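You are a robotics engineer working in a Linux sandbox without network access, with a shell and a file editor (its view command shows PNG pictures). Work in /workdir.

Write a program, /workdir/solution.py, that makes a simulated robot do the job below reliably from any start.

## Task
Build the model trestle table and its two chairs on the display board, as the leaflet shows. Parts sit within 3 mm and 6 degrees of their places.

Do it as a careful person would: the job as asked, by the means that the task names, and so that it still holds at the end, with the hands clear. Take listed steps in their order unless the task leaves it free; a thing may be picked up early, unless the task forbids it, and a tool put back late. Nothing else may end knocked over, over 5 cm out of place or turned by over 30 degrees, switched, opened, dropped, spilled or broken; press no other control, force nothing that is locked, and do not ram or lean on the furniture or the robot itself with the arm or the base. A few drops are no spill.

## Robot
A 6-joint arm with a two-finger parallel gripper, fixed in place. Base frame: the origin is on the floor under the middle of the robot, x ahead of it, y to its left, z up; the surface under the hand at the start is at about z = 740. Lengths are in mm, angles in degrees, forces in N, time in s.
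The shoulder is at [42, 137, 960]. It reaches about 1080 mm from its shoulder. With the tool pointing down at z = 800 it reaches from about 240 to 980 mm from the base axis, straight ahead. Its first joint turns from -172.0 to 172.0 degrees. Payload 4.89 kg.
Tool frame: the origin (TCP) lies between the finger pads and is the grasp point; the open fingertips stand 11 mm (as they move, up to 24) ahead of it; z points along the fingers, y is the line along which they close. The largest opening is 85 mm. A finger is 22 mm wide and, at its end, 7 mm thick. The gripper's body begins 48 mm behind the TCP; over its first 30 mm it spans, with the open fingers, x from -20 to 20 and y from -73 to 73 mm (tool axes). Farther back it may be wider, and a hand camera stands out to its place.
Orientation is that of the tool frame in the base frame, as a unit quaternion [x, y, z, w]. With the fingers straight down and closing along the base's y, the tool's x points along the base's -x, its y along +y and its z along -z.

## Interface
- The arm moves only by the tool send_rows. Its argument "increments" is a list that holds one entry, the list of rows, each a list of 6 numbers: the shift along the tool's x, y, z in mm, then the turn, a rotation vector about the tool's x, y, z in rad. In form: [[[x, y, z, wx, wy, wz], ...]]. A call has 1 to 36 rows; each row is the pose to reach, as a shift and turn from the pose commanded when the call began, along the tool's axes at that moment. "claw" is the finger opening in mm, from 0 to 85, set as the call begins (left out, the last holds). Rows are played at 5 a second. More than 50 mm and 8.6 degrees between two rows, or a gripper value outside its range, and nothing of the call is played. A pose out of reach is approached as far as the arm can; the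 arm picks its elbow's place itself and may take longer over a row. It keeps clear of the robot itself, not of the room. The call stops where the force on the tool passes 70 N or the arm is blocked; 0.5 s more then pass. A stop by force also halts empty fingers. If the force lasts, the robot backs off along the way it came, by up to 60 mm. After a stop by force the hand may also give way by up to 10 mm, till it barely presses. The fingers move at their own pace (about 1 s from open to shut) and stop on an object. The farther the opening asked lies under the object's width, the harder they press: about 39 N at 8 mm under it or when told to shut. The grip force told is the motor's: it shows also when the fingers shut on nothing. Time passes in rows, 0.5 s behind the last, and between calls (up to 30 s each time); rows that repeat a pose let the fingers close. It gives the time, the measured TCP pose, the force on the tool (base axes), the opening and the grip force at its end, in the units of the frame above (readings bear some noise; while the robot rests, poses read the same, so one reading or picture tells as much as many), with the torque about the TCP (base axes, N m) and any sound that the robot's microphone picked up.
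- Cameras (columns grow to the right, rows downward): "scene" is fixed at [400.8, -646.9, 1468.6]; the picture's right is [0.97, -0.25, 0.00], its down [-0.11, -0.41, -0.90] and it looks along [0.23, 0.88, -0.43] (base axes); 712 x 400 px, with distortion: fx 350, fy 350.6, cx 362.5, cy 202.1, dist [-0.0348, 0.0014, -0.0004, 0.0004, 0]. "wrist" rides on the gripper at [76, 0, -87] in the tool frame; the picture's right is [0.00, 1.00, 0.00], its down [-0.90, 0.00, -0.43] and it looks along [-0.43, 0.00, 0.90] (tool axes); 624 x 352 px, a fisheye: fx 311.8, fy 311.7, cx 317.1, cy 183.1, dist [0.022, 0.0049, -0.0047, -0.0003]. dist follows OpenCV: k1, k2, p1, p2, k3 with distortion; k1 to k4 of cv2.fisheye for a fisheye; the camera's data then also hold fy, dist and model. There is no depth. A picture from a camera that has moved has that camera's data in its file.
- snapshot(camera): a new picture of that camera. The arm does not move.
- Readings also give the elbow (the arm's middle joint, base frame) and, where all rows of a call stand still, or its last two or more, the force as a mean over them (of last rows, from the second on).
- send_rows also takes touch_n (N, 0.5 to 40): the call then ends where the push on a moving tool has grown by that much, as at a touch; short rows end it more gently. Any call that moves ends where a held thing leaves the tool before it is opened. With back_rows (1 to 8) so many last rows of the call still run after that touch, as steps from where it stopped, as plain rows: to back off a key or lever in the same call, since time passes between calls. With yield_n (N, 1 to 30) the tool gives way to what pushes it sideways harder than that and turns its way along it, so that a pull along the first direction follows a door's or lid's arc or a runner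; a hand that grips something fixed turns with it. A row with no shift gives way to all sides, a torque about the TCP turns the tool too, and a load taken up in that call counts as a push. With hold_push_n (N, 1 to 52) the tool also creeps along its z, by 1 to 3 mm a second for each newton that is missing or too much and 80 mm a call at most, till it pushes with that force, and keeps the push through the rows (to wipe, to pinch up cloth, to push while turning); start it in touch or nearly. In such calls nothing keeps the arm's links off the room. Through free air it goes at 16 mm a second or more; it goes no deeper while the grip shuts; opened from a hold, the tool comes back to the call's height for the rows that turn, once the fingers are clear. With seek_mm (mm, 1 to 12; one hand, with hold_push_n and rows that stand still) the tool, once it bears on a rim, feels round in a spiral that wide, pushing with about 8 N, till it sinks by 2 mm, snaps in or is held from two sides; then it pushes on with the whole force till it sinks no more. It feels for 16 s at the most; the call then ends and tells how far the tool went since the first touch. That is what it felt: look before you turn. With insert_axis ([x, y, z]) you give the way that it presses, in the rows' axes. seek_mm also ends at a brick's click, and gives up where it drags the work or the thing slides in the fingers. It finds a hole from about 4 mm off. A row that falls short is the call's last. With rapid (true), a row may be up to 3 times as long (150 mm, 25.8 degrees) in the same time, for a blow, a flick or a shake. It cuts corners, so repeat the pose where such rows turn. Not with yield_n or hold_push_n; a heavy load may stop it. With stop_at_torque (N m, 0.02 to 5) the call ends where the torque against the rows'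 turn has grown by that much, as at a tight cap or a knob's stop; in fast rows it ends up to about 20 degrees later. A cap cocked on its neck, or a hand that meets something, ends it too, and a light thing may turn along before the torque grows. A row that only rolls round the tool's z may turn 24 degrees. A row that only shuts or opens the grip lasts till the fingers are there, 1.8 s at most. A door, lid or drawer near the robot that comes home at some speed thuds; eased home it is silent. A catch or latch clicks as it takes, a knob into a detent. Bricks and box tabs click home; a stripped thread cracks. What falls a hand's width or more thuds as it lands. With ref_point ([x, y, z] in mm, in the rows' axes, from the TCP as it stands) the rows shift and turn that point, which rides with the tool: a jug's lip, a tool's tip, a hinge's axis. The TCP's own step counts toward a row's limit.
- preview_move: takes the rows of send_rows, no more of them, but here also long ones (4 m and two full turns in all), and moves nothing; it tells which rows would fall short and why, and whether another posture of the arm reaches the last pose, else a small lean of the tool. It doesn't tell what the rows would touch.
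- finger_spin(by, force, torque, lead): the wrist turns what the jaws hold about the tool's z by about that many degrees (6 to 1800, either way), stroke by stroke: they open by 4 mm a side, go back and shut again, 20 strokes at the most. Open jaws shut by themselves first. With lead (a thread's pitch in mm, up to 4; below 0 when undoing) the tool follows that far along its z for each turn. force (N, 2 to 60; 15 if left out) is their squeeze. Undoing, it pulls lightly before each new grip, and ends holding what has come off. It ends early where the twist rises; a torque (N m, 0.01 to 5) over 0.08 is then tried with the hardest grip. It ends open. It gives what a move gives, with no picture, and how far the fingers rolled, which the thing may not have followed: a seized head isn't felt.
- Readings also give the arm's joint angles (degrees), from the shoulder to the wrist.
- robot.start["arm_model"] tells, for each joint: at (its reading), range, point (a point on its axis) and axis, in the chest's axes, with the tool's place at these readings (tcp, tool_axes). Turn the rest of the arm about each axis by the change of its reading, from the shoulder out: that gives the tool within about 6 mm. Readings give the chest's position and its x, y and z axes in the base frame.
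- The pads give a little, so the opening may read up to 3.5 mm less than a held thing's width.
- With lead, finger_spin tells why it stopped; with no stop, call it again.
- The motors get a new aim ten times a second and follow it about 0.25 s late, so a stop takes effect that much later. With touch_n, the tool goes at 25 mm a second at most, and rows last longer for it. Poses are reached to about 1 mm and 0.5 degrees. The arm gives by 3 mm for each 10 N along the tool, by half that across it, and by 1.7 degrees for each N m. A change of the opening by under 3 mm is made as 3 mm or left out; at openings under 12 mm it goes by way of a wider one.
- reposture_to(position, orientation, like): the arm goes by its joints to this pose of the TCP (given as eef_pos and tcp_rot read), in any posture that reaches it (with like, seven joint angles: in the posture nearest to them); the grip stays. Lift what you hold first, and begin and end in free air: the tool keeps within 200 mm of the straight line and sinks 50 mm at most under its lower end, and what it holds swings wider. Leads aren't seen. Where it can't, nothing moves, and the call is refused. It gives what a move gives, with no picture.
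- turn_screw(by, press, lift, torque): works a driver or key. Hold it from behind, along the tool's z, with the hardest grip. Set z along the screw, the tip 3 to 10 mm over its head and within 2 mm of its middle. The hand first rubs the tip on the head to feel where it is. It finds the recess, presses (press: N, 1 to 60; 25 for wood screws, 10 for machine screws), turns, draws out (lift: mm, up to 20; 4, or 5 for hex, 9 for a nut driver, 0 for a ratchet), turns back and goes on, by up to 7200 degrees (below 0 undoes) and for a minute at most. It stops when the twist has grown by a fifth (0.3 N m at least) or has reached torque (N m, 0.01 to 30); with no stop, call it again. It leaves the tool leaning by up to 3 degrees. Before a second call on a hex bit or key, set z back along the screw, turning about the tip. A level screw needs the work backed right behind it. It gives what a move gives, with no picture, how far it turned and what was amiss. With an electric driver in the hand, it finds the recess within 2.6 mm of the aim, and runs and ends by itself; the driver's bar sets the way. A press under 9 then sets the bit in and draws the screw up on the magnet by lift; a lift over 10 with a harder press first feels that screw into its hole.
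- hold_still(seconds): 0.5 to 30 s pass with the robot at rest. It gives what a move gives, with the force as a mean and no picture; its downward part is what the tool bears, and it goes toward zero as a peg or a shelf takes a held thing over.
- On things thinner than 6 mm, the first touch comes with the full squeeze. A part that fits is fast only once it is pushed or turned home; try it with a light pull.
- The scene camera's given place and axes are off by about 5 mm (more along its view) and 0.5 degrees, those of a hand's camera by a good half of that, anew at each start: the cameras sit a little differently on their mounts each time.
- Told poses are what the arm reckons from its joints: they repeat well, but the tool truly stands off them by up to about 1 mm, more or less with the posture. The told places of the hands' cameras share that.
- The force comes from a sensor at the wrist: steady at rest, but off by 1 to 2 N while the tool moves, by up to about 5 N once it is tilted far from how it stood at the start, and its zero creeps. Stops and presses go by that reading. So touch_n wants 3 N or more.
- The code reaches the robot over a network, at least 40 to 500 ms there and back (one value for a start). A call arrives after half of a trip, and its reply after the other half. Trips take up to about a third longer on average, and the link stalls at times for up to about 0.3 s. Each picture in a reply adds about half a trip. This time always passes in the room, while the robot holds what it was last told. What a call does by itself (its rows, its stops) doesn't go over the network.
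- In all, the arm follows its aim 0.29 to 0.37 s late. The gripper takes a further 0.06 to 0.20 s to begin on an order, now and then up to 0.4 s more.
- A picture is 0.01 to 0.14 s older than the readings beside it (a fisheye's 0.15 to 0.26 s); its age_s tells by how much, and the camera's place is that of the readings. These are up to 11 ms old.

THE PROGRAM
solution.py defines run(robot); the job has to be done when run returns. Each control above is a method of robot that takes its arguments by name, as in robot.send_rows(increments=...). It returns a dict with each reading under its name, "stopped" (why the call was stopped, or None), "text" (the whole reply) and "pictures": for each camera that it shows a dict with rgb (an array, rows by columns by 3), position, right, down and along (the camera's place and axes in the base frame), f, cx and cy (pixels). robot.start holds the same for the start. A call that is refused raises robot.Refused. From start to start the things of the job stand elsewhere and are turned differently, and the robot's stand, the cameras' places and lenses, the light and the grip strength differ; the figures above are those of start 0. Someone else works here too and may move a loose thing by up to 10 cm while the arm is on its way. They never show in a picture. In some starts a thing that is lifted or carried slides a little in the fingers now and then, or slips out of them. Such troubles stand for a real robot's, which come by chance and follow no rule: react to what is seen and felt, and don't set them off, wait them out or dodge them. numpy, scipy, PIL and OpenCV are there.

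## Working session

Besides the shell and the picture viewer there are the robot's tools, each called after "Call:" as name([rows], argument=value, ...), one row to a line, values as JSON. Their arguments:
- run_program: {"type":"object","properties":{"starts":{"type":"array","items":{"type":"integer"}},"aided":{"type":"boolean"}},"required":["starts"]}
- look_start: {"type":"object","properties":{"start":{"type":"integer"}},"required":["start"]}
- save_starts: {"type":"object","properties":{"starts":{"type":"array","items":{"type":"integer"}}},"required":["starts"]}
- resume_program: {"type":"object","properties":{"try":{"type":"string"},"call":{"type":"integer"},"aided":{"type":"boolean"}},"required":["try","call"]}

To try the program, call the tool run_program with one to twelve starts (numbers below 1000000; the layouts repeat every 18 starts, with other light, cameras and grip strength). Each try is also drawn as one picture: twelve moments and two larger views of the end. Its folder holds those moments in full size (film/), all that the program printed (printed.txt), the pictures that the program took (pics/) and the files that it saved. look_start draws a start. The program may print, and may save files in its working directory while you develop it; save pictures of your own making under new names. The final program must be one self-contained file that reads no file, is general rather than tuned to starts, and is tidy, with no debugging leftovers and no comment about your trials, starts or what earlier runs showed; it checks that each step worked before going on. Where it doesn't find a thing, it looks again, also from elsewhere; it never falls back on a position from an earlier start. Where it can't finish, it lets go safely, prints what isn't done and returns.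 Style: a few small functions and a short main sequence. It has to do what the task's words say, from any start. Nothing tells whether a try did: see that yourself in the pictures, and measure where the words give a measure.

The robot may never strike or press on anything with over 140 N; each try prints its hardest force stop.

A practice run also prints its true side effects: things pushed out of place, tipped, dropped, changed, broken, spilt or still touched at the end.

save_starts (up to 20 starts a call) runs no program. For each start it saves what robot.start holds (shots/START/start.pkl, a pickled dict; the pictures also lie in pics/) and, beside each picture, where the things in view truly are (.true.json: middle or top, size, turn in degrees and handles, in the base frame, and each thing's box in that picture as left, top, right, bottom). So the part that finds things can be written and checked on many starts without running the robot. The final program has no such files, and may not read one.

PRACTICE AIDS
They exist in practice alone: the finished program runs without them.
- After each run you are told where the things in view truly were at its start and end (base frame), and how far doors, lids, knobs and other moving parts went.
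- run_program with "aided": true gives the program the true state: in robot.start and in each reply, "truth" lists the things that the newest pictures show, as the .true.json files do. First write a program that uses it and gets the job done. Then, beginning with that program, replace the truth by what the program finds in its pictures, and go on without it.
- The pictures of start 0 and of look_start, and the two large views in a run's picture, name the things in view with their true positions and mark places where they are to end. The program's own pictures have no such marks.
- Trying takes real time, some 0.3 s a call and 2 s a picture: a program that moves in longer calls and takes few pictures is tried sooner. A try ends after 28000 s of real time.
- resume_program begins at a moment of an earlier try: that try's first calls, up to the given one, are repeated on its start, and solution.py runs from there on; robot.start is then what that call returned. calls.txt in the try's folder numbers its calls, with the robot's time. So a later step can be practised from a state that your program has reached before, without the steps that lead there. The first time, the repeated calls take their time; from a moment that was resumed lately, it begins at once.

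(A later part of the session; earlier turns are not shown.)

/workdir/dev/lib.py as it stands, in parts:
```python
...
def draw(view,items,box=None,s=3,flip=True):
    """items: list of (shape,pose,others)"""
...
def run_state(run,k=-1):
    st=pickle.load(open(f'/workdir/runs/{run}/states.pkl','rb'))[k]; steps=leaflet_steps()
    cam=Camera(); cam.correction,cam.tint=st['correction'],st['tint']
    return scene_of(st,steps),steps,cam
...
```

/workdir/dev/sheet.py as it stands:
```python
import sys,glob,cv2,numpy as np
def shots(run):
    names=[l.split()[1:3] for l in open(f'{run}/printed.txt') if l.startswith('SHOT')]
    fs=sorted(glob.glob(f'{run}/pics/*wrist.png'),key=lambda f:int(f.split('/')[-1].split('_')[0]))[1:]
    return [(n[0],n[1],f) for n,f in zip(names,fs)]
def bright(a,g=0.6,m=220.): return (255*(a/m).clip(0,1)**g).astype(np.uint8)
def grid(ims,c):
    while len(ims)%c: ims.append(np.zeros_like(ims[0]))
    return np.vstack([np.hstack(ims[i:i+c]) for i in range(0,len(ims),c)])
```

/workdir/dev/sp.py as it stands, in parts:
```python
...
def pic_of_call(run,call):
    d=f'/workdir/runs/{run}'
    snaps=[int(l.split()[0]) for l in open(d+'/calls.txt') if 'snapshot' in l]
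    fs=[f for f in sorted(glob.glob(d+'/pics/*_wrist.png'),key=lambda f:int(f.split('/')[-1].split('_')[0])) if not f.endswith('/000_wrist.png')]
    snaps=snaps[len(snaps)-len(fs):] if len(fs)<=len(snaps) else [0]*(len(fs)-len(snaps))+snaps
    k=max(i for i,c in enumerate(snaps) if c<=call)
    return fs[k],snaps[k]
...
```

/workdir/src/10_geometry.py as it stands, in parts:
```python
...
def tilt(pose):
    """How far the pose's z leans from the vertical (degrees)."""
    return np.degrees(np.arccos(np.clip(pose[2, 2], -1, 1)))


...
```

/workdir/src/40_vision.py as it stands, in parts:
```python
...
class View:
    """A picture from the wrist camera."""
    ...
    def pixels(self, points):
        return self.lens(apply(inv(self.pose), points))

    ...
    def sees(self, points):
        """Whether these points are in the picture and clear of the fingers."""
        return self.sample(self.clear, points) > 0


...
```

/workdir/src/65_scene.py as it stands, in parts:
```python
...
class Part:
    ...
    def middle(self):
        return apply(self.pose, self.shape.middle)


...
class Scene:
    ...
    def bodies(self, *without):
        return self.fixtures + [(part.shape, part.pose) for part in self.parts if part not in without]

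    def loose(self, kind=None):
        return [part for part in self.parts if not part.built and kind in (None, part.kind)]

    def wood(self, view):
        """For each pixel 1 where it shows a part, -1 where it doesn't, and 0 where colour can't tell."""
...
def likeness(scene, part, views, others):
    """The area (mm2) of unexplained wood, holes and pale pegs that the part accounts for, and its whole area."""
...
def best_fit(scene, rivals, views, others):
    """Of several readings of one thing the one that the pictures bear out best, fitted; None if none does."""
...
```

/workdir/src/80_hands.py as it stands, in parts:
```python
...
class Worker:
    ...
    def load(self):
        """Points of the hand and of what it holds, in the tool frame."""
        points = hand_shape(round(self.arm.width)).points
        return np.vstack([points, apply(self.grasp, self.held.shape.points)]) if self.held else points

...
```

```bash
cd /workdir && cat src/70_plan.py
```

```text
# ---------------------------------------------------------------- choosing a grip

STANDOFF = 40.0         # how far back from a grip the hand stops to look
RELEASE = 7.0           # how much wider than a part the fingers open to let it go


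class Relief:
    """How high things stand on the bench, on a 1 mm grid, widened by several safety margins."""
    MARGINS = (2, 4, 9, 20)
    LOW, SIZE = np.array([-900, -600]), np.array([1800, 1200])

    def __init__(self, scene, bodies):
        self.to_grid = shift(*-self.LOW) @ inv(scene.board)
        top = np.full(self.SIZE[::-1], 300, np.float32)
        for beyond, height in ((130, 70), (50, 0)):
            (left, _), (right, back) = np.int32([scene.low - self.LOW - beyond, scene.high - self.LOW + beyond])
            top[:back - beyond, max(left, 0):right] = height
        solids = [apply(self.to_grid @ pose, corners) for shape, pose in bodies for corners in shape.rings]
        for corners in sorted(solids, key=lambda corners: corners[:, 2].max()):
            cv2.fillConvexPoly(top, cv2.convexHull(np.int32(16 * corners[:, :2])), max(0.0, corners[:, 2].max()), shift=4)
        self.layers = np.array([cv2.dilate(top, np.ones((2 * margin - 1,) * 2)) for margin in self.MARGINS])

    def rise(self, pose, points, margin):
        """How far the points must be raised to be clear; margin is an index, for all of them or for each."""
        points = apply(self.to_grid @ pose, points)
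        x, y = np.clip(np.int32(points[:, :2] + 0.5), 0, self.SIZE - 1).T
        return (self.layers[margin, y, x] - points[:, 2] + 3 * (margin > 0)).max()


@lru_cache(maxsize=None)
def sweep(shut, opening):
    """Points of the hand as it comes in open and shuts, and the margin that each needs."""
    points = np.vstack([hand_shape(shut).points] + [hand_shape(opening).points - back * Z for back in (0, 15, STANDOFF)])
    points = points[points[:, 2] > -260]
    return points, np.int32(points[:, 2] < -30) + (points[:, 2] < -75)


@dataclass
class Plan:
    grip: np.ndarray           # the tool in the part's frame, once the fingers are shut
    approach: np.ndarray       # the same before they shut; closing squares up a part that they meet askew
    width: float               # the part's width between the fingers
    span: float                # the room that it takes there before
    cost: float
    opening: float = 0.0
    goal: np.ndarray = None    # where the part goes
    short: float = 0.0         # how far above that the fingers have to let go


def grips(part, skews):
    """All the ways to take the part as it lies, whether or not there is room."""
    for axis, middle, size, cost in HANDLES[part.kind]:
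        closing, size = np.eye(3)[axis], np.array(size)
        face = np.array(list(product(np.linspace(-0.45, 0.45, 10), repeat=3))) * size * (1 - closing)
        for angle, skew in product(range(0, 360, 5), skews):
            ahead = apply(turn(closing, angle), Y if axis == 2 else -Z)
            if (part.pose[:3, :3] @ ahead)[2] > -0.5:
                continue
            across, extent = np.cross(closing, ahead), min(abs(ahead) @ size / 2, 16)
            askew = shift(*middle) @ turn(part.pose[2, :3], skew) @ shift(*-np.array(middle))
            span = (size[axis] + 30 * np.sin(np.radians(abs(skew)))) / np.cos(np.radians(skew))
            for bite in np.arange(3 - extent, extent + 2.1 * (abs(ahead).max() < 0.99), 1.0 if extent < 7 else 2.0):
                area = np.mean((abs(face @ across) < 11) & (face @ ahead < bite)) * size.prod() / size[axis]
                for side in BOTH * int(area > 45):
                    grip = shift(*middle + ahead * (bite - tip_reach(size[axis])))
                    grip[:3, :3] = np.transpose([side * across, side * closing, ahead])
                    yield Plan(grip, askew @ grip, size[axis], span, cost + 250 / area + abs(skew) / 4)


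def strain(tools, lift):
    """A cost for the arm's posture at these poses and so far above them; infinite out of reach."""
    (low, roll), (high, _) = posture(tools), posture(shift(z=lift) @ tools)
    lean = np.degrees(np.arccos(np.clip(-tools[..., 2, 2], -1, 1)))
    cost = lean / 20 + (lean / 50) ** 2 + (roll / 130) ** 2 + np.maximum(0, low - 795) / 15
    return np.where((np.maximum(low, high) > 812) | (low < 300) | (abs(roll) > 150), np.inf, cost)


def room_to_take(part, plan, relief):
    """How wide the fingers can open for this grip, and a cost if that is tight; None if they don't fit."""
    tool = part.pose @ plan.approach
    for play in (14, 8):
        opening = min(85, plan.span + play)
        points, margin = sweep(round(plan.width), round(opening))
        if relief.rise(tool, points, margin) < -1.2:
            return opening, (play < 14) + 0.7 * (relief.rise(tool, points, margin + 1) > 3)
    return None


def plan_move(part, goals, relief, spare=0.0, skews=(0,)):
    """The best grip for one of the goals (pose, cost), with the fingers stopping up to spare mm short; or None."""
    plans, best = list(grips(part, skews)), None
    if not plans or not goals:
        return None
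    costs = np.array([plan.cost for plan in plans]) + strain(part.pose @ np.array([plan.approach for plan in plans]), 20)
    tools = np.array([goal for goal, _ in goals]) @ np.array([plan.grip for plan in plans])[:, None]
    costs = costs[:, None] + strain(tools, SINK[part.kind] + 20) + [cost for _, cost in goals]
    room = lru_cache(maxsize=None)(lambda k: room_to_take(part, plans[k], relief))
    for cost, k, g in sorted((costs[k, g], k, g) for k in range(len(plans)) for g in np.argsort(costs[k])[:2]):
        if cost >= (best.cost if best else np.inf):
            break
        points, margin = sweep(round(plans[k].width), round(plans[k].span + RELEASE))
        short = max(0.0, relief.rise(tools[k, g], points, margin) + 1)
        if short <= spare and room(k):
            cost += room(k)[1] + 0.4 * short + 0.5 * (relief.rise(tools[k, g], points, margin + 1) > 3 + short)
            if not best or cost < best.cost:
                best = replace(plans[k], cost=cost, opening=room(k)[0], goal=goals[g][0], short=short)
    return best


def surroundings(scene, part, *without, also=()):
    """The relief of all but this part; a part that lies raised has its rack under and beside it."""
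    corners = apply(inv(scene.board) @ part.pose, part.shape.corners)
    low, high = corners.min(0), corners.max(0)
    rack = Shape(block(*(low + high)[:2] / 2, 0, *(high - low)[:2] + 40, np.clip(low[2], 1, 12)), pitch=50)
    return Relief(scene, scene.bodies(part, *without) + scene.bumps + [(rack, scene.board)] * int(low[2] > 2) + list(also))


def plan_step(scene, part, *without):
    """The best move of a part to the next place for its kind; None if there is none."""
    step = next(step for step in scene.steps if step.kind == part.kind and not step.part)
    return plan_move(part, step.goals(scene.board), surroundings(scene, part, *without), 5 if part.kind == 'plank' else 0)


def effort(scene, part, *without, also=()):
    """What it costs to take a part at all."""
    plan = plan_move(part, [(part.pose, 0)], surroundings(scene, part, *without, also=also), np.inf)
    return plan.cost if plan else np.inf


def neighbours(scene, part, point):
    """The other loose parts round a point, nearest first."""
    distances = {other: box_distance(other.shape, other.pose, point) for other in scene.loose() if other is not part}
    return sorted((other for other in distances if distances[other] < 150), key=distances.get)


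def shut_in(scene, part, goal):
    """The loose parts that would be much harder to take once this part stands at its goal."""
    return [other for other in neighbours(scene, part, goal[:3, 3])
            if effort(scene, other, part, also=[(part.shape, goal)]) > effort(scene, other) + 4]


def in_the_way(scene, step):
    """The loose parts that lie on a step's place."""
    goal = step.goal(scene.board)
    return [part for part in scene.loose() if covered(SHAPES[step.kind], goal, apply(part.pose, part.shape.points)).any()]


# ---------------------------------------------------------------- free places on the bench

def clearance(scene, views):
    """For each point of the bench's plan, how far the bare bench reaches round it."""
    roughness = mosaic(views, apply(scene.board, PLAN), lambda view: view.roughness)
    inside = ((PLAN[..., :2] > scene.low) & (PLAN[..., :2] < scene.high)).all(2)
    bare = inside & (roughness < np.nanpercentile(roughness[inside], 25) + 0.08)
    bare &= (abs(PLAN[..., :2]) > BOARD.high[:2] + 15).any(2)
    return cv2.distanceTransform(np.uint8(bare), cv2.DIST_L2, 5) * PITCH


def free_places(scene, kind, rotation, room):
    """For each heading the best bare place (pose, cost) for a part that is turned so."""
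    spots, places = PLAN[::6, ::6][room[::6, ::6] > 15], []
    far = np.linalg.norm(apply(scene.board, spots)[:, :2] - SHOULDER[:2], axis=1)
    for yaw in range(0, 360, 30):
        rest = turn(Z, yaw) @ resting(kind, rotation)
        cells = np.int32((spots[:, None] + apply(rest, SHAPES[kind].points[::4]) - PLAN[0, 0]) / PITCH)
        free = room[cells[..., 1].clip(0, len(room) - 1), cells[..., 0].clip(0, room.shape[1] - 1)].min(1)
        costs = 40 / (free.clip(0, 50) + 5) + ((far - 600) / 200) ** 2 + np.where(free < 3, np.inf, 0)
        if len(costs) and np.isfinite(costs.min()):
            places.append((scene.board @ shift(*spots[costs.argmin()]) @ rest, costs.min()))
    return places


def plan_aside(scene, part, room):
    """A move to a bare place from which the part is easy to build in, or at least lies nearer to upright."""
    def sequel(pose):
        plan = plan_step(scene, replace(part, pose=pose), part)
        return plan.cost if plan else 20 + tilt(pose) / 10

    choices = [[(pose, cost + sequel(pose)) for pose, cost in free_places(scene, part.kind, rotation, room)]
               for rotation, oddness in RESTS[part.kind] if not oddness or 45 < tilt(rotation) < tilt(part.pose) + 20]
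    if part.kind in BARS and tilt(part.pose) > 45:
        choices += [[(pose, cost + 8) for pose, cost in free_places(scene, part.kind, turn(X, 48 * side), room)] for side in BOTH]
    relief = surroundings(scene, part)
    for skews in ((0,), (-24, -12, 12, 24)):
        plans = [plan for places in choices for plan in [plan_move(part, places, relief, 3, skews)] if plan]
        if plans:
            return min(plans, key=lambda plan: plan.cost)
    return None


# ---------------------------------------------------------------- the leaflet's steps

@dataclass(eq=False)
class Step:
    """One part's place: on the board or one earlier part, or else across two earlier parts."""
    kind: str
    offset: np.ndarray
    on: tuple = ()
    part: Part = None

    def goal(self, board):
        """The pose for the part, from where the parts under it truly stand."""
        poses = [(step.part.pose if step.part else step.goal(board)) @ self.offset for step in self.on] or [board @ self.offset]
        if len(poses) == 1:
            return shift(*poses[0][:3, 3]) @ turn(Z, heading(poses[0][:3, 0]))
        goal, length = (poses[0] + poses[1]) / 2, unit((poses[1] - poses[0])[:3, 3])
        width = unit(np.cross(goal[:3, 2], length))
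        goal[:3, :3] = np.transpose([length, width, np.cross(length, width)])
        return goal

    def goals(self, board):
        return [(self.goal(board) @ turn(Z, flip), 0.0) for flip in ((0,) if self.kind == 'frame' else (0, 180))]

    def goal_near(self, board, pose):
        """The goal that is turned the same way round as this pose."""
        return min((goal for goal, _ in self.goals(board)), key=lambda goal: gap(goal, pose)[1])


def leaflet_steps():
    def each(kind, offset, under):
        return [Step(kind, offset, (step,)) for step in under]

    frames = [Step('frame', shift(58 * side, 74.8, DECK - 5)) for side in BOTH]
    splats = each('splat', shift(0, 21.15, 49), frames)
    feet = [Step('foot', shift(78 * side, TABLE_Y, DECK) @ turn(Z, 90)) for side in BOTH]
    lowers = each('lower', shift(z=12), feet)
    uppers = each('upper', shift(z=38.8), lowers)
    bearers = each('bearer', shift(z=29.7), uppers)
    return (frames + each('seat', shift(0, -3.95, 53.5), frames) + splats + each('crest', shift(z=57.5), splats)
            + feet + lowers + [Step('stretcher', shift(z=29.8), tuple(lowers))] + uppers + bearers
            + [Step('plank', shift(46.2 * k, 0, 8.9), tuple(bearers)) for k in (0, 1, -1)])
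```

```bash
cd /workdir && cat src/80_hands.py src/90_main.py
```

```text
# ---------------------------------------------------------------- looking, taking and putting

FINGERTIP = Shape(block(0, 0, 0, 18, 6, 1))
TRIALS = ((0, 0), (0, 0), (1.3, 0), (-1.3, 0), (0, 1.2), (0, -1.2), (2.6, 0), (-2.6, 0))   # mm off the aim, to feel for a joint


class Worker:
    """The arm at the bench, with what it knows of the scene and what it holds."""

    def __init__(self, arm, scene):
        self.arm, self.scene, self.surveys = arm, scene, 0
        self.held, self.grasp = None, None     # the part in the fingers, and its pose in the tool frame
        self.bite, self.origin = 0.0, None     # its width between the fingers, and where it was taken from

    def load(self):
        """Points of the hand and of what it holds, in the tool frame."""
        points = hand_shape(round(self.arm.width)).points
        return np.vstack([points, apply(self.grasp, self.held.shape.points)]) if self.held else points

    def go(self, goal, **options):
        """Travel to a pose, over everything that stands on the way."""
        relief, points = Relief(self.scene, self.scene.bodies(self.held)), self.load()
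        hang = max(pose[2, 3] - apply(pose, points)[:, 2].min() for pose in (self.arm.pose, goal))
        for height in BENCH_Z + hang + np.arange(80, 330, 15):
            if all(relief.rise(pose, points, 3) < -12 for pose in crossing(self.arm.pose, goal, height)):
                break
        return self.arm.travel(goal, height, **options)

    # Looking

    def look_at_board(self):
        """A picture, with the arm's own small error taken out by means of the board in it."""
        view = self.arm.look()
        if self.held:
            self.held.pose = view.tool @ self.grasp
        board, quality = refine(BOARD, self.scene.board, [view], (1, 1, 0.7, 0.1, 0.1, 0.2), self.scene.bodies()[1:], (4, 3),
                                shift(*view.tool[:3, 3]))
        view.fix = self.scene.board @ inv(board)
        dbg('fix', tw(inv(view.tool) @ view.fix @ view.tool), quality)  #DBG
        return view

    def views_of(self, part, distance=None):
        """Two pictures of a part's place from different sides, where least stands in the way."""
        distance = distance or max(210, 1.1 * np.linalg.norm(part.shape.high - part.shape.low))
        others, options, views = self.scene.bodies(part), [], []
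        relief, points = Relief(self.scene, others), apply(part.pose, part.shape.points[::5])
        for swing in (-60, 60, -90, 90, -30, 30):
            for farther in range(0, 200, 20):
                tool = vantage(part.middle, bearing(part.middle) + swing, distance + farther, -4)
                if relief.rise(tool, hand_shape(85).points, 3) < -10:
                    break
            eye = apply(tool, MOUNT[:3, 3])
            hidden = cast(others, eye, unit(points - eye))[0] < np.linalg.norm(points - eye, axis=1) - 1
            options.append((hidden.mean() + farther / 300 + abs(abs(swing) - 60) / 200, swing, tool))
        pairs = [(a, b) for a, b in product(options, options) if b[1] - a[1] >= 90]
        for _, _, tool in min(pairs, key=lambda pair: pair[0][0] + pair[1][0]):
            self.go(tool, claw=85)
            views.append(self.look_at_board() if covered(BOARD, self.scene.board, part.middle) else self.arm.look())
        return views

    def inspect(self, part):
        """Measure a loose part from close by, and tell whether it is there; if not, search for it."""
        before = part.pose  #DBG
        if track(self.scene, part, self.views_of(part)):
            dbg('inspect', part.kind, tw(inv(before) @ part.pose), part.score, 'z', part.pose[2, 3] - BENCH_Z, 'tilt', tilt(part.pose))  #DBG
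            return True
        print(f'the {part.kind} is not where it was seen')
        self.search(part)
        return False

    def search(self, part):
        """Forget a part, and look for it round about its last place."""
        part.pose = shift(z=BENCH_Z + 20 - part.middle[2]) @ part.pose
        views, centre = self.views_of(part, 340), apply(inv(self.scene.board), part.middle)[:2]
        self.scene.parts.remove(part)
        self.scene.bumps.clear()
        complete(self.scene, views, np.maximum(centre - 230, self.scene.low), np.minimum(centre + 230, self.scene.high))

    def survey(self):
        """Pictures of the whole bench, each time from other places."""
        self.surveys += 1
        self.go(withdrawn(self.arm.pose, BENCH_Z + 230), claw=85)
        return survey(self.arm, self.scene.board, (0, 50, -50)[self.surveys % 3])

    def measure_held(self, view):
        """Fit the held part's pose in the fingers, where it may have slid; tells whether it shows there."""
        part, tool, others = self.held, view.fix @ view.tool, self.scene.bodies(self.held)
        pads = tool @ shift(z=tip_reach(self.bite) - 8)
        note('held', self, view)  #DBG

        def slid(x, z, angle):
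            guess = pads @ shift(x, 0, z) @ turn(Y, angle) @ inv(pads) @ tool @ self.grasp
            return refine(part.shape, guess, [view], (3, 0.3, 3, 0.5, 6, 0.5), others, (10, 5, 3), pads)

        pose, quality = refine(part.shape, tool @ self.grasp, [view], (1, 0.6, 0.12, 0.7, 1, 0.7), others, (6, 3), pads)
        fits = [slid(0, 0, 0)]
        dbg('held', tw(inv(tool) @ pose @ inv(self.grasp)), quality, 'loose', tw(inv(tool) @ fits[0][0] @ inv(self.grasp))[[0, 2, 4]], fits[0][1])  #DBG
        if max(quality, fits[0][1]) < 0.45 and quality > 0.2:
            fits += [slid(*start) for start in product((0,), (0, 3), (-8, -4, 4, 8))]
        other, better = max(fits, key=lambda fit: fit[1])
        if better > quality + (0.08 if offset(part.shape, pose, other) > 2.8 else 0.2):
            pose, quality = other, better
            dbg('SLID', tw(inv(tool) @ pose @ inv(self.grasp)), quality)  #DBG
        self.grasp, part.pose = inv(tool) @ pose, pose
        return quality > 0.1

    def follow(self, step, views):
        """Fit the parts that a step builds on; the bearers rock on their trestles, and the planks with them."""
        scene = self.scene
        for part in (under.part for under in step.on):
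            rock = 2.0 if part.kind == 'bearer' else 0.05
            pose, quality = refine(part.shape, part.pose, views, (0.3, 0.3, 0.05 + rock / 10, 0.05, rock, 0.4),
                                   scene.bodies(part), (4, 3), part.pose @ shift(z=-16 * rock))
            dbg('under', part.kind, tw(inv(part.pose) @ pose), quality, 'tilt', tilt(pose))  #DBG
            if quality > 0.35:
                part.pose = pose
        for plank in (other for other in scene.steps if other.kind == 'plank' and other.part):
            plank.part.pose = plank.goal(scene.board)

    def aim(self, step, plan):
        """Look, and tell the tool pose that puts the held part in its place; None if the part is lost."""
        view = self.look_at_board()
        if not self.holding() or not self.measure_held(view):
            return None
        self.follow(step, [view])
        return inv(view.fix) @ step.goal_near(self.scene.board, plan.goal) @ inv(self.grasp)

    def sits(self, step, part, views, short=0.0):
        """Whether a part that was let go sits in its place, or on its dowels no more than short above it."""
        self.follow(step, views)
        part.pose, quality = refine(part.shape, part.pose, views, np.array([0.7, 0.7, 0.7, 1, 1, 1]) * len(views),
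                                    self.scene.bodies(part), (6, 3))
        goal = step.goal_near(self.scene.board, part.pose)
        dbg('verify', tw(inv(goal) @ part.pose), quality, 'offset', offset(part.shape, goal, part.pose))  #DBG
        distance, angle = gap(goal, part.pose)
        if quality < 0.25 or distance > 2 + short or angle > 4 + short or offset(part.shape, goal, part.pose) > 3.5 + short:
            return False
        part.pose = shift(*part.pose[:2, 3], goal[2, 3]) @ turn(Z, heading(part.pose[:3, 0]))
        part.pose = part.pose @ inv(goal) @ step.goal(self.scene.board)
        return True

    # Handling

    def holding(self):
        return self.held is not None and self.arm.width > self.bite - 3.5

    def reach_in(self, part, plan):
        """Bring the open fingers round a part; tells whether it was still there and nothing was in the way."""
        arm, scene = self.arm, self.scene
        self.go(part.pose @ plan.approach @ shift(z=-STANDOFF), claw=plan.opening)
        pose, quality = refine(part.shape, part.pose, [arm.look()], (1.5, 1.5, 0.1, 0.1, 0.1, 1.5), scene.bodies(part), (6, 3))
        dbg('pregrasp', tw(inv(part.pose) @ pose), quality)  #DBG
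        if quality < 0.4 * part.score or gap(pose, part.pose)[0] > 3:
            return False
        part.pose, tool = pose, pose @ plan.approach
        arm.move(tool, step=4, rest=1, touch_n=4)
        dbg('down', tw(inv(tool) @ arm.pose), arm.force, arm.stopped)  #DBG
        if gap(arm.pose, tool)[0] < 2.5:
            return True
        print(f'the fingers met something beside the {part.kind}')
        if arm.stopped:
            scene.bumps += [(FINGERTIP, arm.pose @ shift(0, side * (plan.opening / 2 + 4), tip_reach(plan.opening))) for side in BOTH]
        arm.move(tool @ shift(z=-STANDOFF), step=10)
        return False

    def take(self, part, plan):
        """Grip a part and lift it; tells whether it is in the fingers."""
        arm = self.arm
        if not self.reach_in(part, plan):
            return False
        arm.grip(max(0, plan.width - 10))
        dbg('grip', plan.width, arm.width, arm.reply['gripper_force'], arm.force)  #DBG
        reference = arm.look()
        error = untwist(inv(arm.pose) @ part.pose @ plan.approach)
        self.held, self.grasp = part, twist(error * [1, 0, 1, 0, 1, 0]) @ inv(plan.grip)
        self.bite, self.origin = plan.width, part.pose
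        note('ref', self)  #DBG
        if self.holding() and arm.width < plan.span + 3.5 and arm.move(withdrawn(arm.pose, arm.pose[2, 3] + 20), step=5):
            self.scene.bumps.clear()
            return True
        print(f'the {part.kind} was not gripped as planned')
        self.let_go(plan.opening - plan.width)
        return False

    def let_go(self, play=RELEASE):
        """Open the fingers so much wider than the part, and draw them back."""
        self.arm.grip(min(85, self.bite + play))
        self.held.pose, self.held = self.arm.pose @ self.grasp, None
        self.arm.move(withdrawn(self.arm.pose @ shift(z=-STANDOFF), 0), step=10, rest=2)

    def set_down(self, pose):
        """Stand the held part at a free place, or search for it if it has fallen from the fingers."""
        part, tool = self.held, pose @ inv(self.grasp)
        if self.holding() and self.go(shift(z=25) @ tool):
            self.arm.move(shift(z=-3) @ tool, step=2.5, rest=1, touch_n=4)
        lost = not self.holding()
        dbg('set down', tw(inv(tool) @ self.arm.pose), (self.arm.stopped or '')[:60], 'lost' if lost else '')  #DBG
        self.let_go()
        if lost:
            print(f'the {part.kind} has slipped from the fingers')
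            self.search(part)

    def put_back(self):
        self.set_down(self.origin)

    def lower(self, tool, sink, short):
        """Lower the held part into its joint by touch; tells whether it went down all the way."""
        arm, up = self.arm, (tool @ self.grasp)[:3, 2]
        end = shift(*up * (short - (1 if short else 2.5))) @ tool
        arm.move(shift(*up * (sink + 1.5)) @ tool, end, step=1.5, rest=1, touch_n=5)
        dbg('insert', 'err', tw(inv(tool) @ arm.pose), arm.force, arm.reply['ft_torque'], (arm.stopped or '')[:18], arm.reply.get('sound'))  #DBG
        if self.holding() and short + 1.5 < arm.pose[2, 3] - tool[2, 3] < sink - 3:
            arm.move(end, step=1, rest=1, touch_n=12)
            dbg('harder', 'err', tw(inv(tool) @ arm.pose), arm.force, arm.reply['ft_torque'], (arm.stopped or '')[:18], arm.reply.get('sound'))  #DBG
        return arm.pose[2, 3] - tool[2, 3] < short + 2

    def fit(self, step, plan):
        """Carry the held part over its place and work it into its joint; tells whether it is in."""
        arm, sink = self.arm, SINK[step.kind]
        if not self.go(shift(z=sink + 20) @ plan.goal @ inv(self.grasp)):
            return False
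        tool = self.aim(step, plan)
        for x, y in TRIALS:
            if tool is None or not arm.move(shift(z=max(0, tool[2, 3] + sink + 2 - arm.pose[2, 3])) @ arm.pose,
                                            shift(z=sink + 5) @ tool, step=5, rest=2):
                return False
            tool = self.aim(step, plan)
            if tool is not None and self.lower(shift(*x * np.cross(Z, tool[:3, 1]) + y * tool[:3, 1]) @ tool, sink, plan.short):
                tool = self.aim(step, plan)
                dbg('in?', tool is not None and offset(self.held.shape, arm.pose @ self.grasp, shift(z=plan.short) @ tool @ self.grasp))  #DBG
                if tool is not None and offset(self.held.shape, arm.pose @ self.grasp, shift(z=plan.short) @ tool @ self.grasp) < 3.5:
                    return True
        return False

    def press(self, bearer):
        """Push both outer planks down on a bearer, one with each fingertip; that also levels the table's top."""
        point, yaw = bearer.pose[:3, 3] + (2 * 8.9 + tip_reach(85)) * Z, heading(bearer.pose[:3, 1])
        tool = min((pointing(point, yaw + turned) for turned in (0, 180)), key=lambda pose: strain(pose, 20))
        self.go(shift(z=12) @ tool, claw=85)
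        self.arm.move(shift(z=-4) @ tool, step=1, rest=1, touch_n=8)
        dbg('pressed', tw(inv(tool) @ self.arm.pose), self.arm.width, (self.arm.stopped or '')[:18])  #DBG
        self.arm.move(withdrawn(tool, tool[2, 3] + STANDOFF), step=10)


# ---------------------------------------------------------------- the job

def set_up(arm, steps):
    """Find the board, calibrate the camera on it, and find the parts."""
    board = find_board(arm)
    board = shift(*board[:2, 3], BENCH_Z) @ turn(Z, heading(board[:3, 0]))
    close = circle_board(arm, board)
    board = calibrate(arm.camera, board, close, (20, 10, 5, 3))
    wide = survey(arm, board)
    scene = Scene(calibrate(arm.camera, board, close + wide, (5, 3)), wide, steps)
    complete(scene, wide, scene.low, scene.high)
    return scene


def choose(worker, kind):
    """The loose part of this kind that is easiest to build in; the whole bench is searched anew if none is known."""
    scene = worker.scene
    for _ in range(3):
        if scene.loose(kind):
            plans = {part: plan_step(scene, part) for part in scene.loose(kind)}
            return min(plans, key=lambda part: plans[part].cost if plans[part] else np.inf)
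        views, scene.parts = worker.survey(), [part for part in scene.parts if part.built]
        complete(scene, views, scene.low, scene.high)
    raise Trouble(f'no {kind} was found')


def set_aside(worker, part):
    """Move a part to a better place or, if it can't be gripped, the neighbour that is in the way."""
    scene = worker.scene
    room = clearance(scene, worker.survey())
    blockers = (other for other in neighbours(scene, part, part.middle) if effort(scene, part, other) < np.inf)
    for mover in chain([part], blockers):
        if not worker.inspect(mover):
            return
        plan = plan_aside(scene, mover, room)
        if plan:
            dbg('aside', mover.kind, tw(plan.grip), plan.opening, plan.cost, 'to', apply(inv(scene.board), plan.goal[:3, 3]), tilt(plan.goal))  #DBG
            if worker.take(mover, plan):
                worker.set_down(plan.goal)
            return
    print(f'no way was found to move the {part.kind} aside')


def place(worker, step, part, plan):
    """Take a part, fit it and let it go; tells whether it then sits in its place."""
    dbg('plan', step.kind, tw(plan.grip), plan.width, plan.opening, plan.cost, plan.short)  #DBG
    if not worker.take(part, plan):
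        return False
    if not worker.fit(step, plan):
        worker.put_back()
        return False
    worker.let_go()
    part.pose = shift(z=-plan.short) @ part.pose
    if not plan.short and worker.sits(step, part, [worker.look_at_board()]):
        return True
    return worker.sits(step, part, worker.views_of(part), plan.short)


def build(worker, step):
    """Do one step of the leaflet, with several attempts if need be."""
    scene, detours = worker.scene, 0
    if len(step.on) == 2:
        worker.follow(step, worker.views_of(Part(step.kind, step.goal(scene.board))))
    for _ in range(7):
        blocking = in_the_way(scene, step)
        part = next((part for part in blocking if part.kind == step.kind), None) or choose(worker, step.kind)
        blocking = [other for other in blocking if other is not part]
        blocking += shut_in(scene, part, step.goal(scene.board)) if detours < 3 else []
        if blocking:
            detours += 1
            set_aside(worker, blocking[0])
        elif worker.inspect(part):
            plan = plan_step(scene, part)
            if plan is None or plan.cost > 10 + 5 * detours:
                detours += 1
                set_aside(worker, part)
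            elif place(worker, step, part, plan):
                part.built, step.part = True, part
                return
    raise Trouble(f'the {step.kind} could not be fitted')


def seat_top(worker, steps):
    """Press the outer planks home over each bearer."""
    for step in steps:
        if step.kind == 'bearer':
            step.part.pose = step.goal(worker.scene.board)
            worker.press(step.part)


def review(worker, steps):
    """Look over the finished model; a topmost part that doesn't sit in its place counts as loose again."""
    for step in [step for step in steps if step.kind in ('seat', 'crest', 'plank')]:
        if not worker.sits(step, step.part, worker.views_of(step.part)):
            print(f'a {step.kind} is not in its place')
            step.part.built, step.part = False, None


def run(robot):
    arm, steps, worker = Arm(robot), leaflet_steps(), None
    try:
        #FINAL worker = Worker(arm, set_up(arm, steps))
        worker = resume(arm, steps) or Worker(arm, set_up(arm, steps))  #DBG
        for _ in range(3):
            for step in [step for step in steps if not step.part]:
                checkpoint(worker, steps)  #DBG
                build(worker, step)
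            checkpoint(worker, steps)  #DBG
            seat_top(worker, steps)
            review(worker, steps)
            if all(step.part for step in steps):
                break
    except (Trouble, robot.Refused) as trouble:
        print(f'stopped: {trouble}')
        if worker and worker.held:
            worker.put_back()
    arm.move(withdrawn(arm.pose, BENCH_Z + 300))
    flush()  #DBG
    missing = [step.kind for step in steps if not step.part]
    print('not built in: ' + ', '.join(missing) if missing else 'the table and both chairs are built')
```

```bash
cd /workdir && cat dev/dbg.py dev/lib.py dev/held.py dev/sp.py dev/mk.py dev/lg.sh dev/ed.py
```

```text
import pickle, os, time
DEBUG = 0
np.set_printoptions(precision=2, suppress=True, linewidth=200)
def tw(T): return untwist(T) * [1, 1, 1, 57.3, 57.3, 57.3]
CALLS = [0]
def dbg(*a):
    print(f'[{CALLS[0]}]', *[round(float(x), 2) if isinstance(x, (float, np.floating)) else x for x in a], flush=True)
class Counting:
    def __init__(self, robot): self._r = robot
    def __getattr__(self, name):
        f = getattr(self._r, name)
        if name in ('start', 'Refused'): return f
        def g(*a, **k):
            CALLS[0] += 1
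            r = f(*a, **k)
            if name == 'snapshot' and r.get('truth') is not None: TRUTH[CALLS[0]] = r['truth']
            return r
        return g
def state_of(worker, steps):
    sc = worker.scene
    return dict(calls=CALLS[0], correction=worker.arm.camera.correction, tint=worker.arm.camera.tint, offset=worker.arm.offset,
                board=sc.board, low=sc.low, high=sc.high, leaflet=[p for s, p in sc.fixtures if s is LEAFLET],
                parts=[(p.kind, p.pose, p.score, p.built) for p in sc.parts],
                steps=[sc.parts.index(s.part) if s.part in sc.parts else None for s in steps])
STATES, NOTES, TRUTH = [], [], {}
def note(tag, worker, view=None):
    NOTES.append(dict(state_of(worker, worker.scene.steps), tag=tag, grasp=worker.grasp, bite=worker.bite, width=worker.arm.width,
                      held=worker.scene.parts.index(worker.held) if worker.held in worker.scene.parts else None, fix=view.fix if view else np.eye(4)))
def flush():
    pickle.dump(dict(notes=NOTES, truth=TRUTH), open('notes.pkl', 'wb'))
def checkpoint(worker, steps):
    STATES.append(state_of(worker, steps))
    pickle.dump(STATES, open('states.pkl', 'wb'))
    flush()
    dbg('=== step', sum(bool(s.part) for s in steps), 'cpu', round(time.process_time()))
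def scene_of(st, steps):
    sc = Scene.__new__(Scene)
    sc.board, sc.low, sc.high = st['board'], st['low'], st['high']
    sc.fixtures = [(BOARD, sc.board)] + [(LEAFLET, p) for p in st['leaflet']]
    sc.steps, sc.bumps = steps, []
    sc.parts = [Part(*p) for p in st['parts']]
    for s, k in zip(steps, st['steps']): s.part = None if k is None else sc.parts[k]
    return sc
RESUME = None
def resume(arm, steps):
    arm.robot = Counting(arm.robot)
    if RESUME is None: return None
    st = pickle.loads(RESUME)
    CALLS[0] = st['calls']
    arm.camera.correction, arm.camera.tint, arm.offset = st['correction'], st['tint'], st['offset']
    arm.read(arm.reply)
    return Worker(arm, scene_of(st, steps))
import sys,os,json,glob,time,pickle
sys.path.insert(0,'/workdir/dev')
from geo import load
from sheet import shots,bright,grid as tile
for f in sorted(os.path.relpath(q,'/workdir') for q in glob.glob('/workdir/src/*.py')):
    exec(compile(open('/workdir/'+f).read(),f,'exec'))
exec(open('/workdir/dev/dbg.py').read())
np.set_printoptions(precision=2,suppress=True,linewidth=160)
def draw(view,items,box=None,s=3,flip=True):
    """items: list of (shape,pose,others)"""
    a=bright(view.rgb[:,:,::-1]); es=[]
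    for shape,pose,others in items:
        es.append((Edges(view,shape,pose,others,3),pose))
    if box is None:
        P=np.vstack([view.pixels(apply(p,sh.corners)) for sh,p,_ in items]); c=(P.min(0)+P.max(0))/2
        box=(c[0],c[1],200,150)
    elif len(box)==2:
        P=np.vstack([view.pixels(apply(p,sh.corners)) for sh,p,_ in items]); c=(P.min(0)+P.max(0))/2
        box=(c[0],c[1],*box)
    u,v,w,h=box; k=-s if flip else s
    M=np.array([[k,0,s*w/2-k*u],[0,k,s*h/2-k*v]],float)
    a=cv2.warpAffine(a,M,(int(w*s),int(h*s)),flags=cv2.INTER_CUBIC)
    for e,pose in es:
        m,wt=e.match(inv(view.pose)@pose,1.)
        for q,ww,t in zip(e.origin@M[:,:2].T+M[:,2],wt,e.trust):
            cv2.circle(a,(int(q[0]*16),int(q[1]*16)),16,(0,255,0) if ww/t>0.3 else (0,0,255),-1,cv2.LINE_AA,4)
    return a
def run_state(run,k=-1):
    st=pickle.load(open(f'/workdir/runs/{run}/states.pkl','rb'))[k]; steps=leaflet_steps()
    cam=Camera(); cam.correction,cam.tint=st['correction'],st['tint']
    return scene_of(st,steps),steps,cam
def pic(run,n,cam,opening=85): return View(load(f'/workdir/runs/{run}/pics/{int(n):03d}_wrist.png'),opening,cam)
"""in-hand pictures of earlier runs"""
from lib import *
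from sp import pic_of_call
import re
def nums(s): return np.array([float(x) for x in re.findall(r'-?\d+\.?\d*(?:e-?\d+)?',s)])
def cases(run, stop=None):
    states=pickle.load(open(f'/workdir/runs/{run}/states.pkl','rb')); out=[]; k=-1; phase=0
    for l in open(f'/workdir/runs/{run}/printed.txt'):
        m=re.match(r'\[(\d+)\] (\S+) (.*)',l)
        if not m: continue
        call,tag,rest=int(m[1]),m[2],m[3]
        if stop and call>stop: break
        if tag=='===': k+=1
        if tag=='plan':
            kind=rest.split()[0]; v=nums(rest); grip=twist(v[:6]*[1,1,1,1/57.3,1/57.3,1/57.3]); width=v[6]; phase=0; plan_call=call; inserted=False
        if tag=='down': down=nums(rest)[:6]
        if tag=='insert': inserted=nums(rest)[2]>-2.5
        if tag=='held':
            err=-down*[1,0,1,0,1/57.3,0]
            out.append(dict(run=run,call=call,k=k,kind=kind,grasp=twist(err)@inv(grip),width=width,phase='in' if inserted else min(phase,1),plan=plan_call)); phase+=1; inserted=False
    return out
def setup(c):
    sc,steps,cam=run_state(c['run'],c['k'])
    step=next(s for s in steps if not s.part)
    view=View(load(pic_of_call(c['run'],c['call'])[0]),c['width'],cam)
    sc.parts=[p for p in sc.parts if p.built or p.kind!=c['kind']]
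    part=Part(c['kind'],view.tool@c['grasp']); sc.parts.append(part)
    board,q=refine(BOARD,sc.board,[view],(1,1,.7,.1,.1,.2),sc.bodies()[1:],(4,3),shift(*view.tool[:3,3]))
    view.fix=sc.board@inv(board); part.pose=view.fix@view.tool@c['grasp']
    return sc,step,view,part
"""sp.py RUN call call ... : show the wrist pictures taken at/after these call numbers (debug numbering)"""
import sys,glob,cv2,json,numpy as np
sys.path.insert(0,'/workdir/dev')
from sheet import grid
def pic_of_call(run,call):
    d=f'/workdir/runs/{run}'
    snaps=[int(l.split()[0]) for l in open(d+'/calls.txt') if 'snapshot' in l]
    fs=[f for f in sorted(glob.glob(d+'/pics/*_wrist.png'),key=lambda f:int(f.split('/')[-1].split('_')[0])) if not f.endswith('/000_wrist.png')]
    snaps=snaps[len(snaps)-len(fs):] if len(fs)<=len(snaps) else [0]*(len(fs)-len(snaps))+snaps
    k=max(i for i,c in enumerate(snaps) if c<=call)
    return fs[k],snaps[k]
if __name__=='__main__':
    ims=[]
    for c in map(int,sys.argv[2:]):
        f,c=pic_of_call(sys.argv[1],c); im=cv2.imread(f)[::-1,::-1]
        im=(255*(im/255.)**0.75).astype(np.uint8).copy(); cv2.putText(im,str(c),(5,20),0,0.6,(255,255,255),2); ims.append(im)
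    cv2.imwrite('/tmp/o.png',grid(ims,2 if len(ims) in(2,4) else 3))
"""mk.py            -> debug build;  mk.py final -> stripped build;  mk.py RUN K -> debug build resuming at checkpoint K of RUN"""
import sys,glob,pickle,re
src=''.join(open(f).read() for f in sorted(glob.glob('/workdir/src/*.py')))
if sys.argv[1:]==['final']:
    src=''.join(l for l in src.splitlines(True) if not l.rstrip().endswith('#DBG'))
    src=re.sub(r'#FINAL ','',src)
else:
    src+=open('/workdir/dev/dbg.py').read()
    if len(sys.argv)>2:
        st=pickle.load(open(f'/workdir/runs/{sys.argv[1]}/states.pkl','rb'))[int(sys.argv[2])]
        src+=f'RESUME = {pickle.dumps(st)!r}\n'; print('resume at call',st['calls'])
compile(src,'solution.py','exec')
open('/workdir/solution.py','w').write(src)
#!/bin/bash
# lg.sh RUN : condensed log
f=/workdir/runs/$1/printed.txt
grep -Ev "\] (fix|under|settle|held|pregrasp|down|grip|inspect|in\?) " $f | cut -c1-${2:-150}
def sub(path, old, new, count=1):
    path='/workdir/src/'+path if '/' not in path else path
    s=open(path).read(); assert old in s, (path, old); open(path,'w').write(s.replace(old,new,count))
def subdef(path, start, new, end=None):
    """replace from the line starting with `start` up to the next def at the same indent (or `end`)"""
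    import re
    path='/workdir/src/'+path
    s=open(path).read(); a=s.index(start); ind=a-s.rfind('\n',0,a)-1; a-=ind
    if end: b=s.index(end,a+1)
    else:
        m=re.compile(r'\n+(?= {0,%d}\S)'%ind).search(s,a+ind+1); b=m.start()+1 if m else len(s)
    open(path,'w').write(s[:a]+new+s[b:])
```

```bash
cd /workdir && grep -n "not where" runs/017_start1/printed.txt | head -20; sed -n '/=== step 10/,$p' runs/017_start1/printed.txt | cut -c1-150 | head -70
```

```text
170:the crest is not where it was seen
226:the lower is not where it was seen
248:the lower is not where it was seen
249:the lower is not where it was seen
250:the lower is not where it was seen
251:the lower is not where it was seen
252:the lower is not where it was seen
253:the lower is not where it was seen
254:the lower is not where it was seen
[269] === step 10 cpu 40
the lower is not where it was seen
[281] settle 0.17 0.2 0.06
[281] inspect lower [ 0.01  0.74  0.12  1.23 -0.11  0.75] 0.75 z -0.0 tilt 0.0
[281] plan lower [  0.     0.    41.17   0.   180.01   0.  ] 13.7 27.7 0.96 0.0
[283] pregrasp [ 0.47  0.11  0.    0.    0.   -0.  ] 0.81
[284] down [-0.94 -0.24  0.12  0.21 -0.09 -0.03] [-0.4 -0.5  0.7] None
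[285] grip 13.7 14.1 28.6 [-0.2 -0.5  1. ]
[289] fix [ 0.09 -0.03  0.25 -0.01  0.01 -0.02] 0.67
[289] held [-0.26  0.32 -0.01 -0.25  0.44  0.35] 0.5 loose [-0.16 -0.42  0.8 ] 0.46
[289] under foot [-0.05 -0.06  0.    0.   -0.    0.04] 0.63 tilt 0.0
[291] fix [ 0.03 -0.11  0.12  0.02  0.01 -0.01] 0.67
[291] held [-0.11 -0.   -0.   -0.03  0.09  0.09] 0.61 loose [ 0.11 -0.41  0.18] 0.6
[291] under foot [-0.03  0.12  0.   -0.   -0.    0.03] 0.58 tilt 0.0
[292] insert err [-0.57 -0.44 -0.01 -0.04  0.1  -0.09] [ 0.2 -0.4  1.4] [0.05, 0.0, 0.0] stopped in row 13: None
[293] fix [-0.15 -0.22  0.32  0.    0.01  0.  ] 0.67
[293] held [-0.   -0.02 -0.    0.07  0.21 -0.07] 0.56 loose [-0.26  0.21  0.75] 0.57
[293] under foot [ 0.19 -0.06  0.   -0.   -0.    0.13] 0.56 tilt 0.0
[293] in? 0.36
[296] fix [ 0.05 -0.16  0.14 -0.01  0.01  0.01] 0.68
[296] under foot [ 0.06 -0.02  0.   -0.    0.    0.03] 0.67 tilt 0.0
[296] verify [-0.33 -0.19  0.49 -0.12  0.29  0.1 ] 0.69 offset 0.77
[296] === step 11 cpu 45
the lower is not where it was seen
the lower is not where it was seen
the lower is not where it was seen
the lower is not where it was seen
the lower is not where it was seen
the lower is not where it was seen
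the lower is not where it was seen
stopped: the lower could not be fitted
not built in: lower, stretcher, upper, upper, bearer, bearer, plank, plank, plank
```

```bash
cd /workdir && sed -n '296,312p' runs/017_start1/calls.txt | cut -c1-120; python dev/sp.py 017_start1 298 300 302 304 271 273
```

```text
296 604.9 s snapshot
297 607.7 s send_rows
298 611.4 s send_rows
299 611.7 s snapshot
300 615.0 s send_rows
301 615.1 s snapshot
302 618.4 s send_rows
303 618.6 s snapshot
304 621.9 s send_rows
305 622.0 s snapshot
306 625.1 s send_rows
307 625.2 s snapshot
308 628.6 s send_rows
309 628.7 s snapshot
310 631.8 s send_rows
311 632.0 s snapshot
312 635.3 s send_rows
```

View /tmp/o.png

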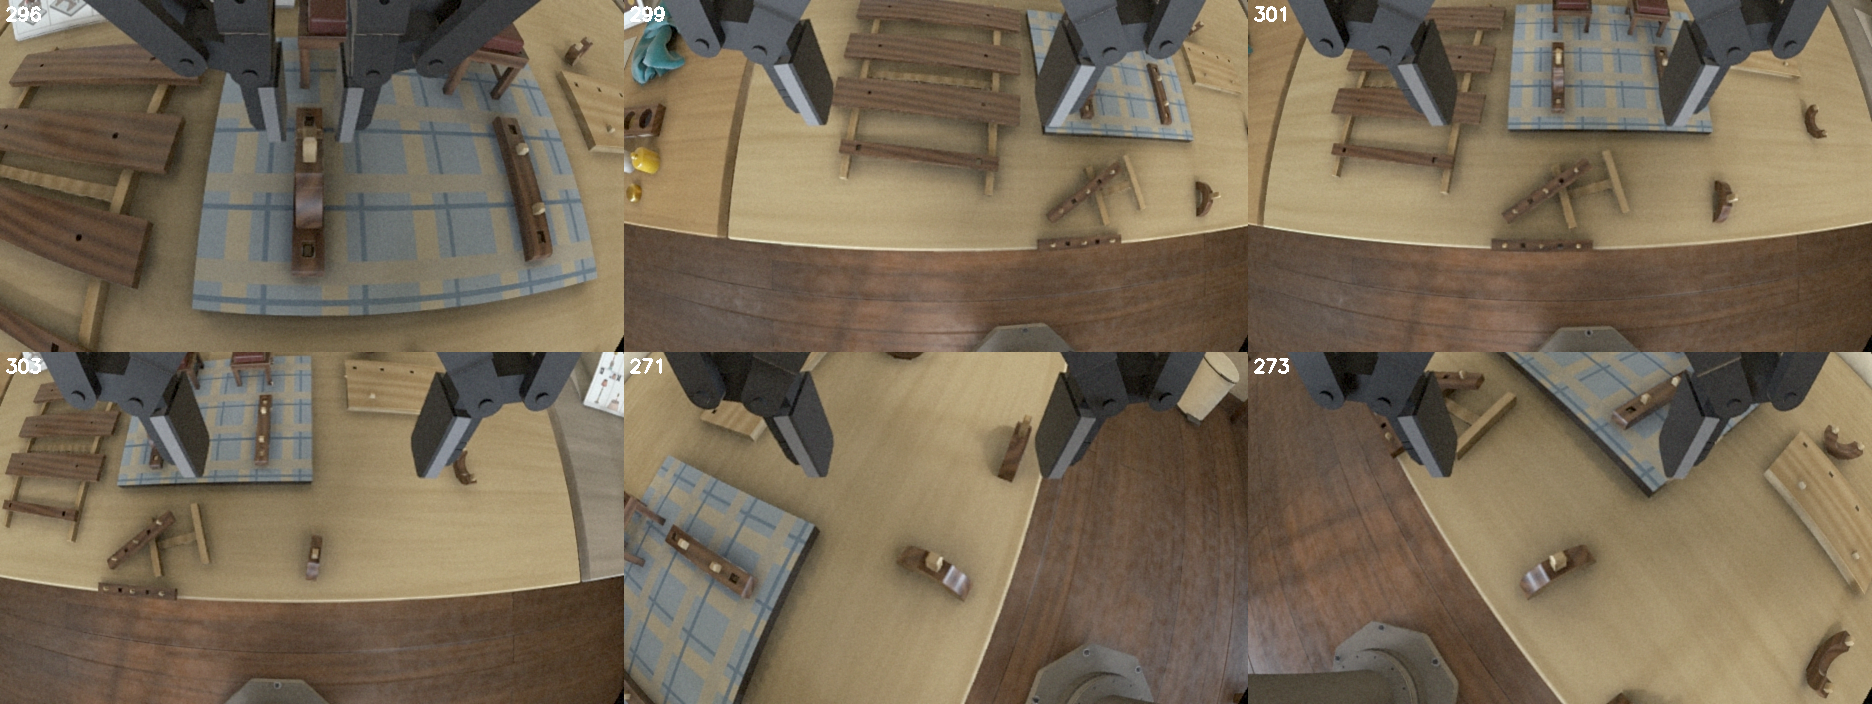

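```bash
cd /workdir && cat > /tmp/a.py <<'E'
import sys; sys.path.insert(0,'/workdir/dev')
from lib import *
import lib
from sp import pic_of_call
sc,steps,cam=run_state('017_start1',10)
for p in sc.loose(): print(p.kind,p.middle.round(),round(p.score,2),round(tilt(p.pose)))
vs=[View(load(pic_of_call('017_start1',c)[0]),85,cam) for c in (271,273)]
lib.DEBUG=1
for p in sc.loose('lower'):
    print([v.sees(p.middle) for v in vs])
    if all(v.sees(p.middle) for v in vs):
        print(likeness(sc,p,vs,sc.bodies(p)))
        print(best_fit(sc,[p],vs,sc.bodies(p)))
        ims=[draw(v,[(p.shape,p.pose,[])]) for v in vs]
        for v in vs:
            w=sc.wood(v); u=v.pixels(p.middle); 
            M=np.array([[-3,0,300+3*u[0]],[0,-3,225+3*u[1]]]); ims.append(cv2.cvtColor(np.uint8(127+127*cv2.warpAffine(w,M,(600,450))),cv2.COLOR_GRAY2BGR))
        cv2.imwrite('/tmp/o.png',tile(ims,2))
print(cam.tint)
E
python /tmp/a.py
```

```text
lower [498. 332. 766.] 0.78 0
lower [570. 222. 766.] 0.77 1
upper [740. 267. 759.] 0.74 2
stretcher [213. 707. 757.] 0.73 6
upper [819. 509. 759.] 0.73 1
bearer [338. 513. 758.] 0.67 9
bearer [286. 469. 749.] 0.62 4
plank [277. 758. 757.] 0.55 0
plank [401. 857. 756.] 0.49 0
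plank [339. 808. 756.] 0.44 1
[np.True_, np.True_]
[237.7  894.74]
      lower 0 0.78 220 906 0.58
None
[np.True_, np.False_]
[ 0.18 -0.36]
```

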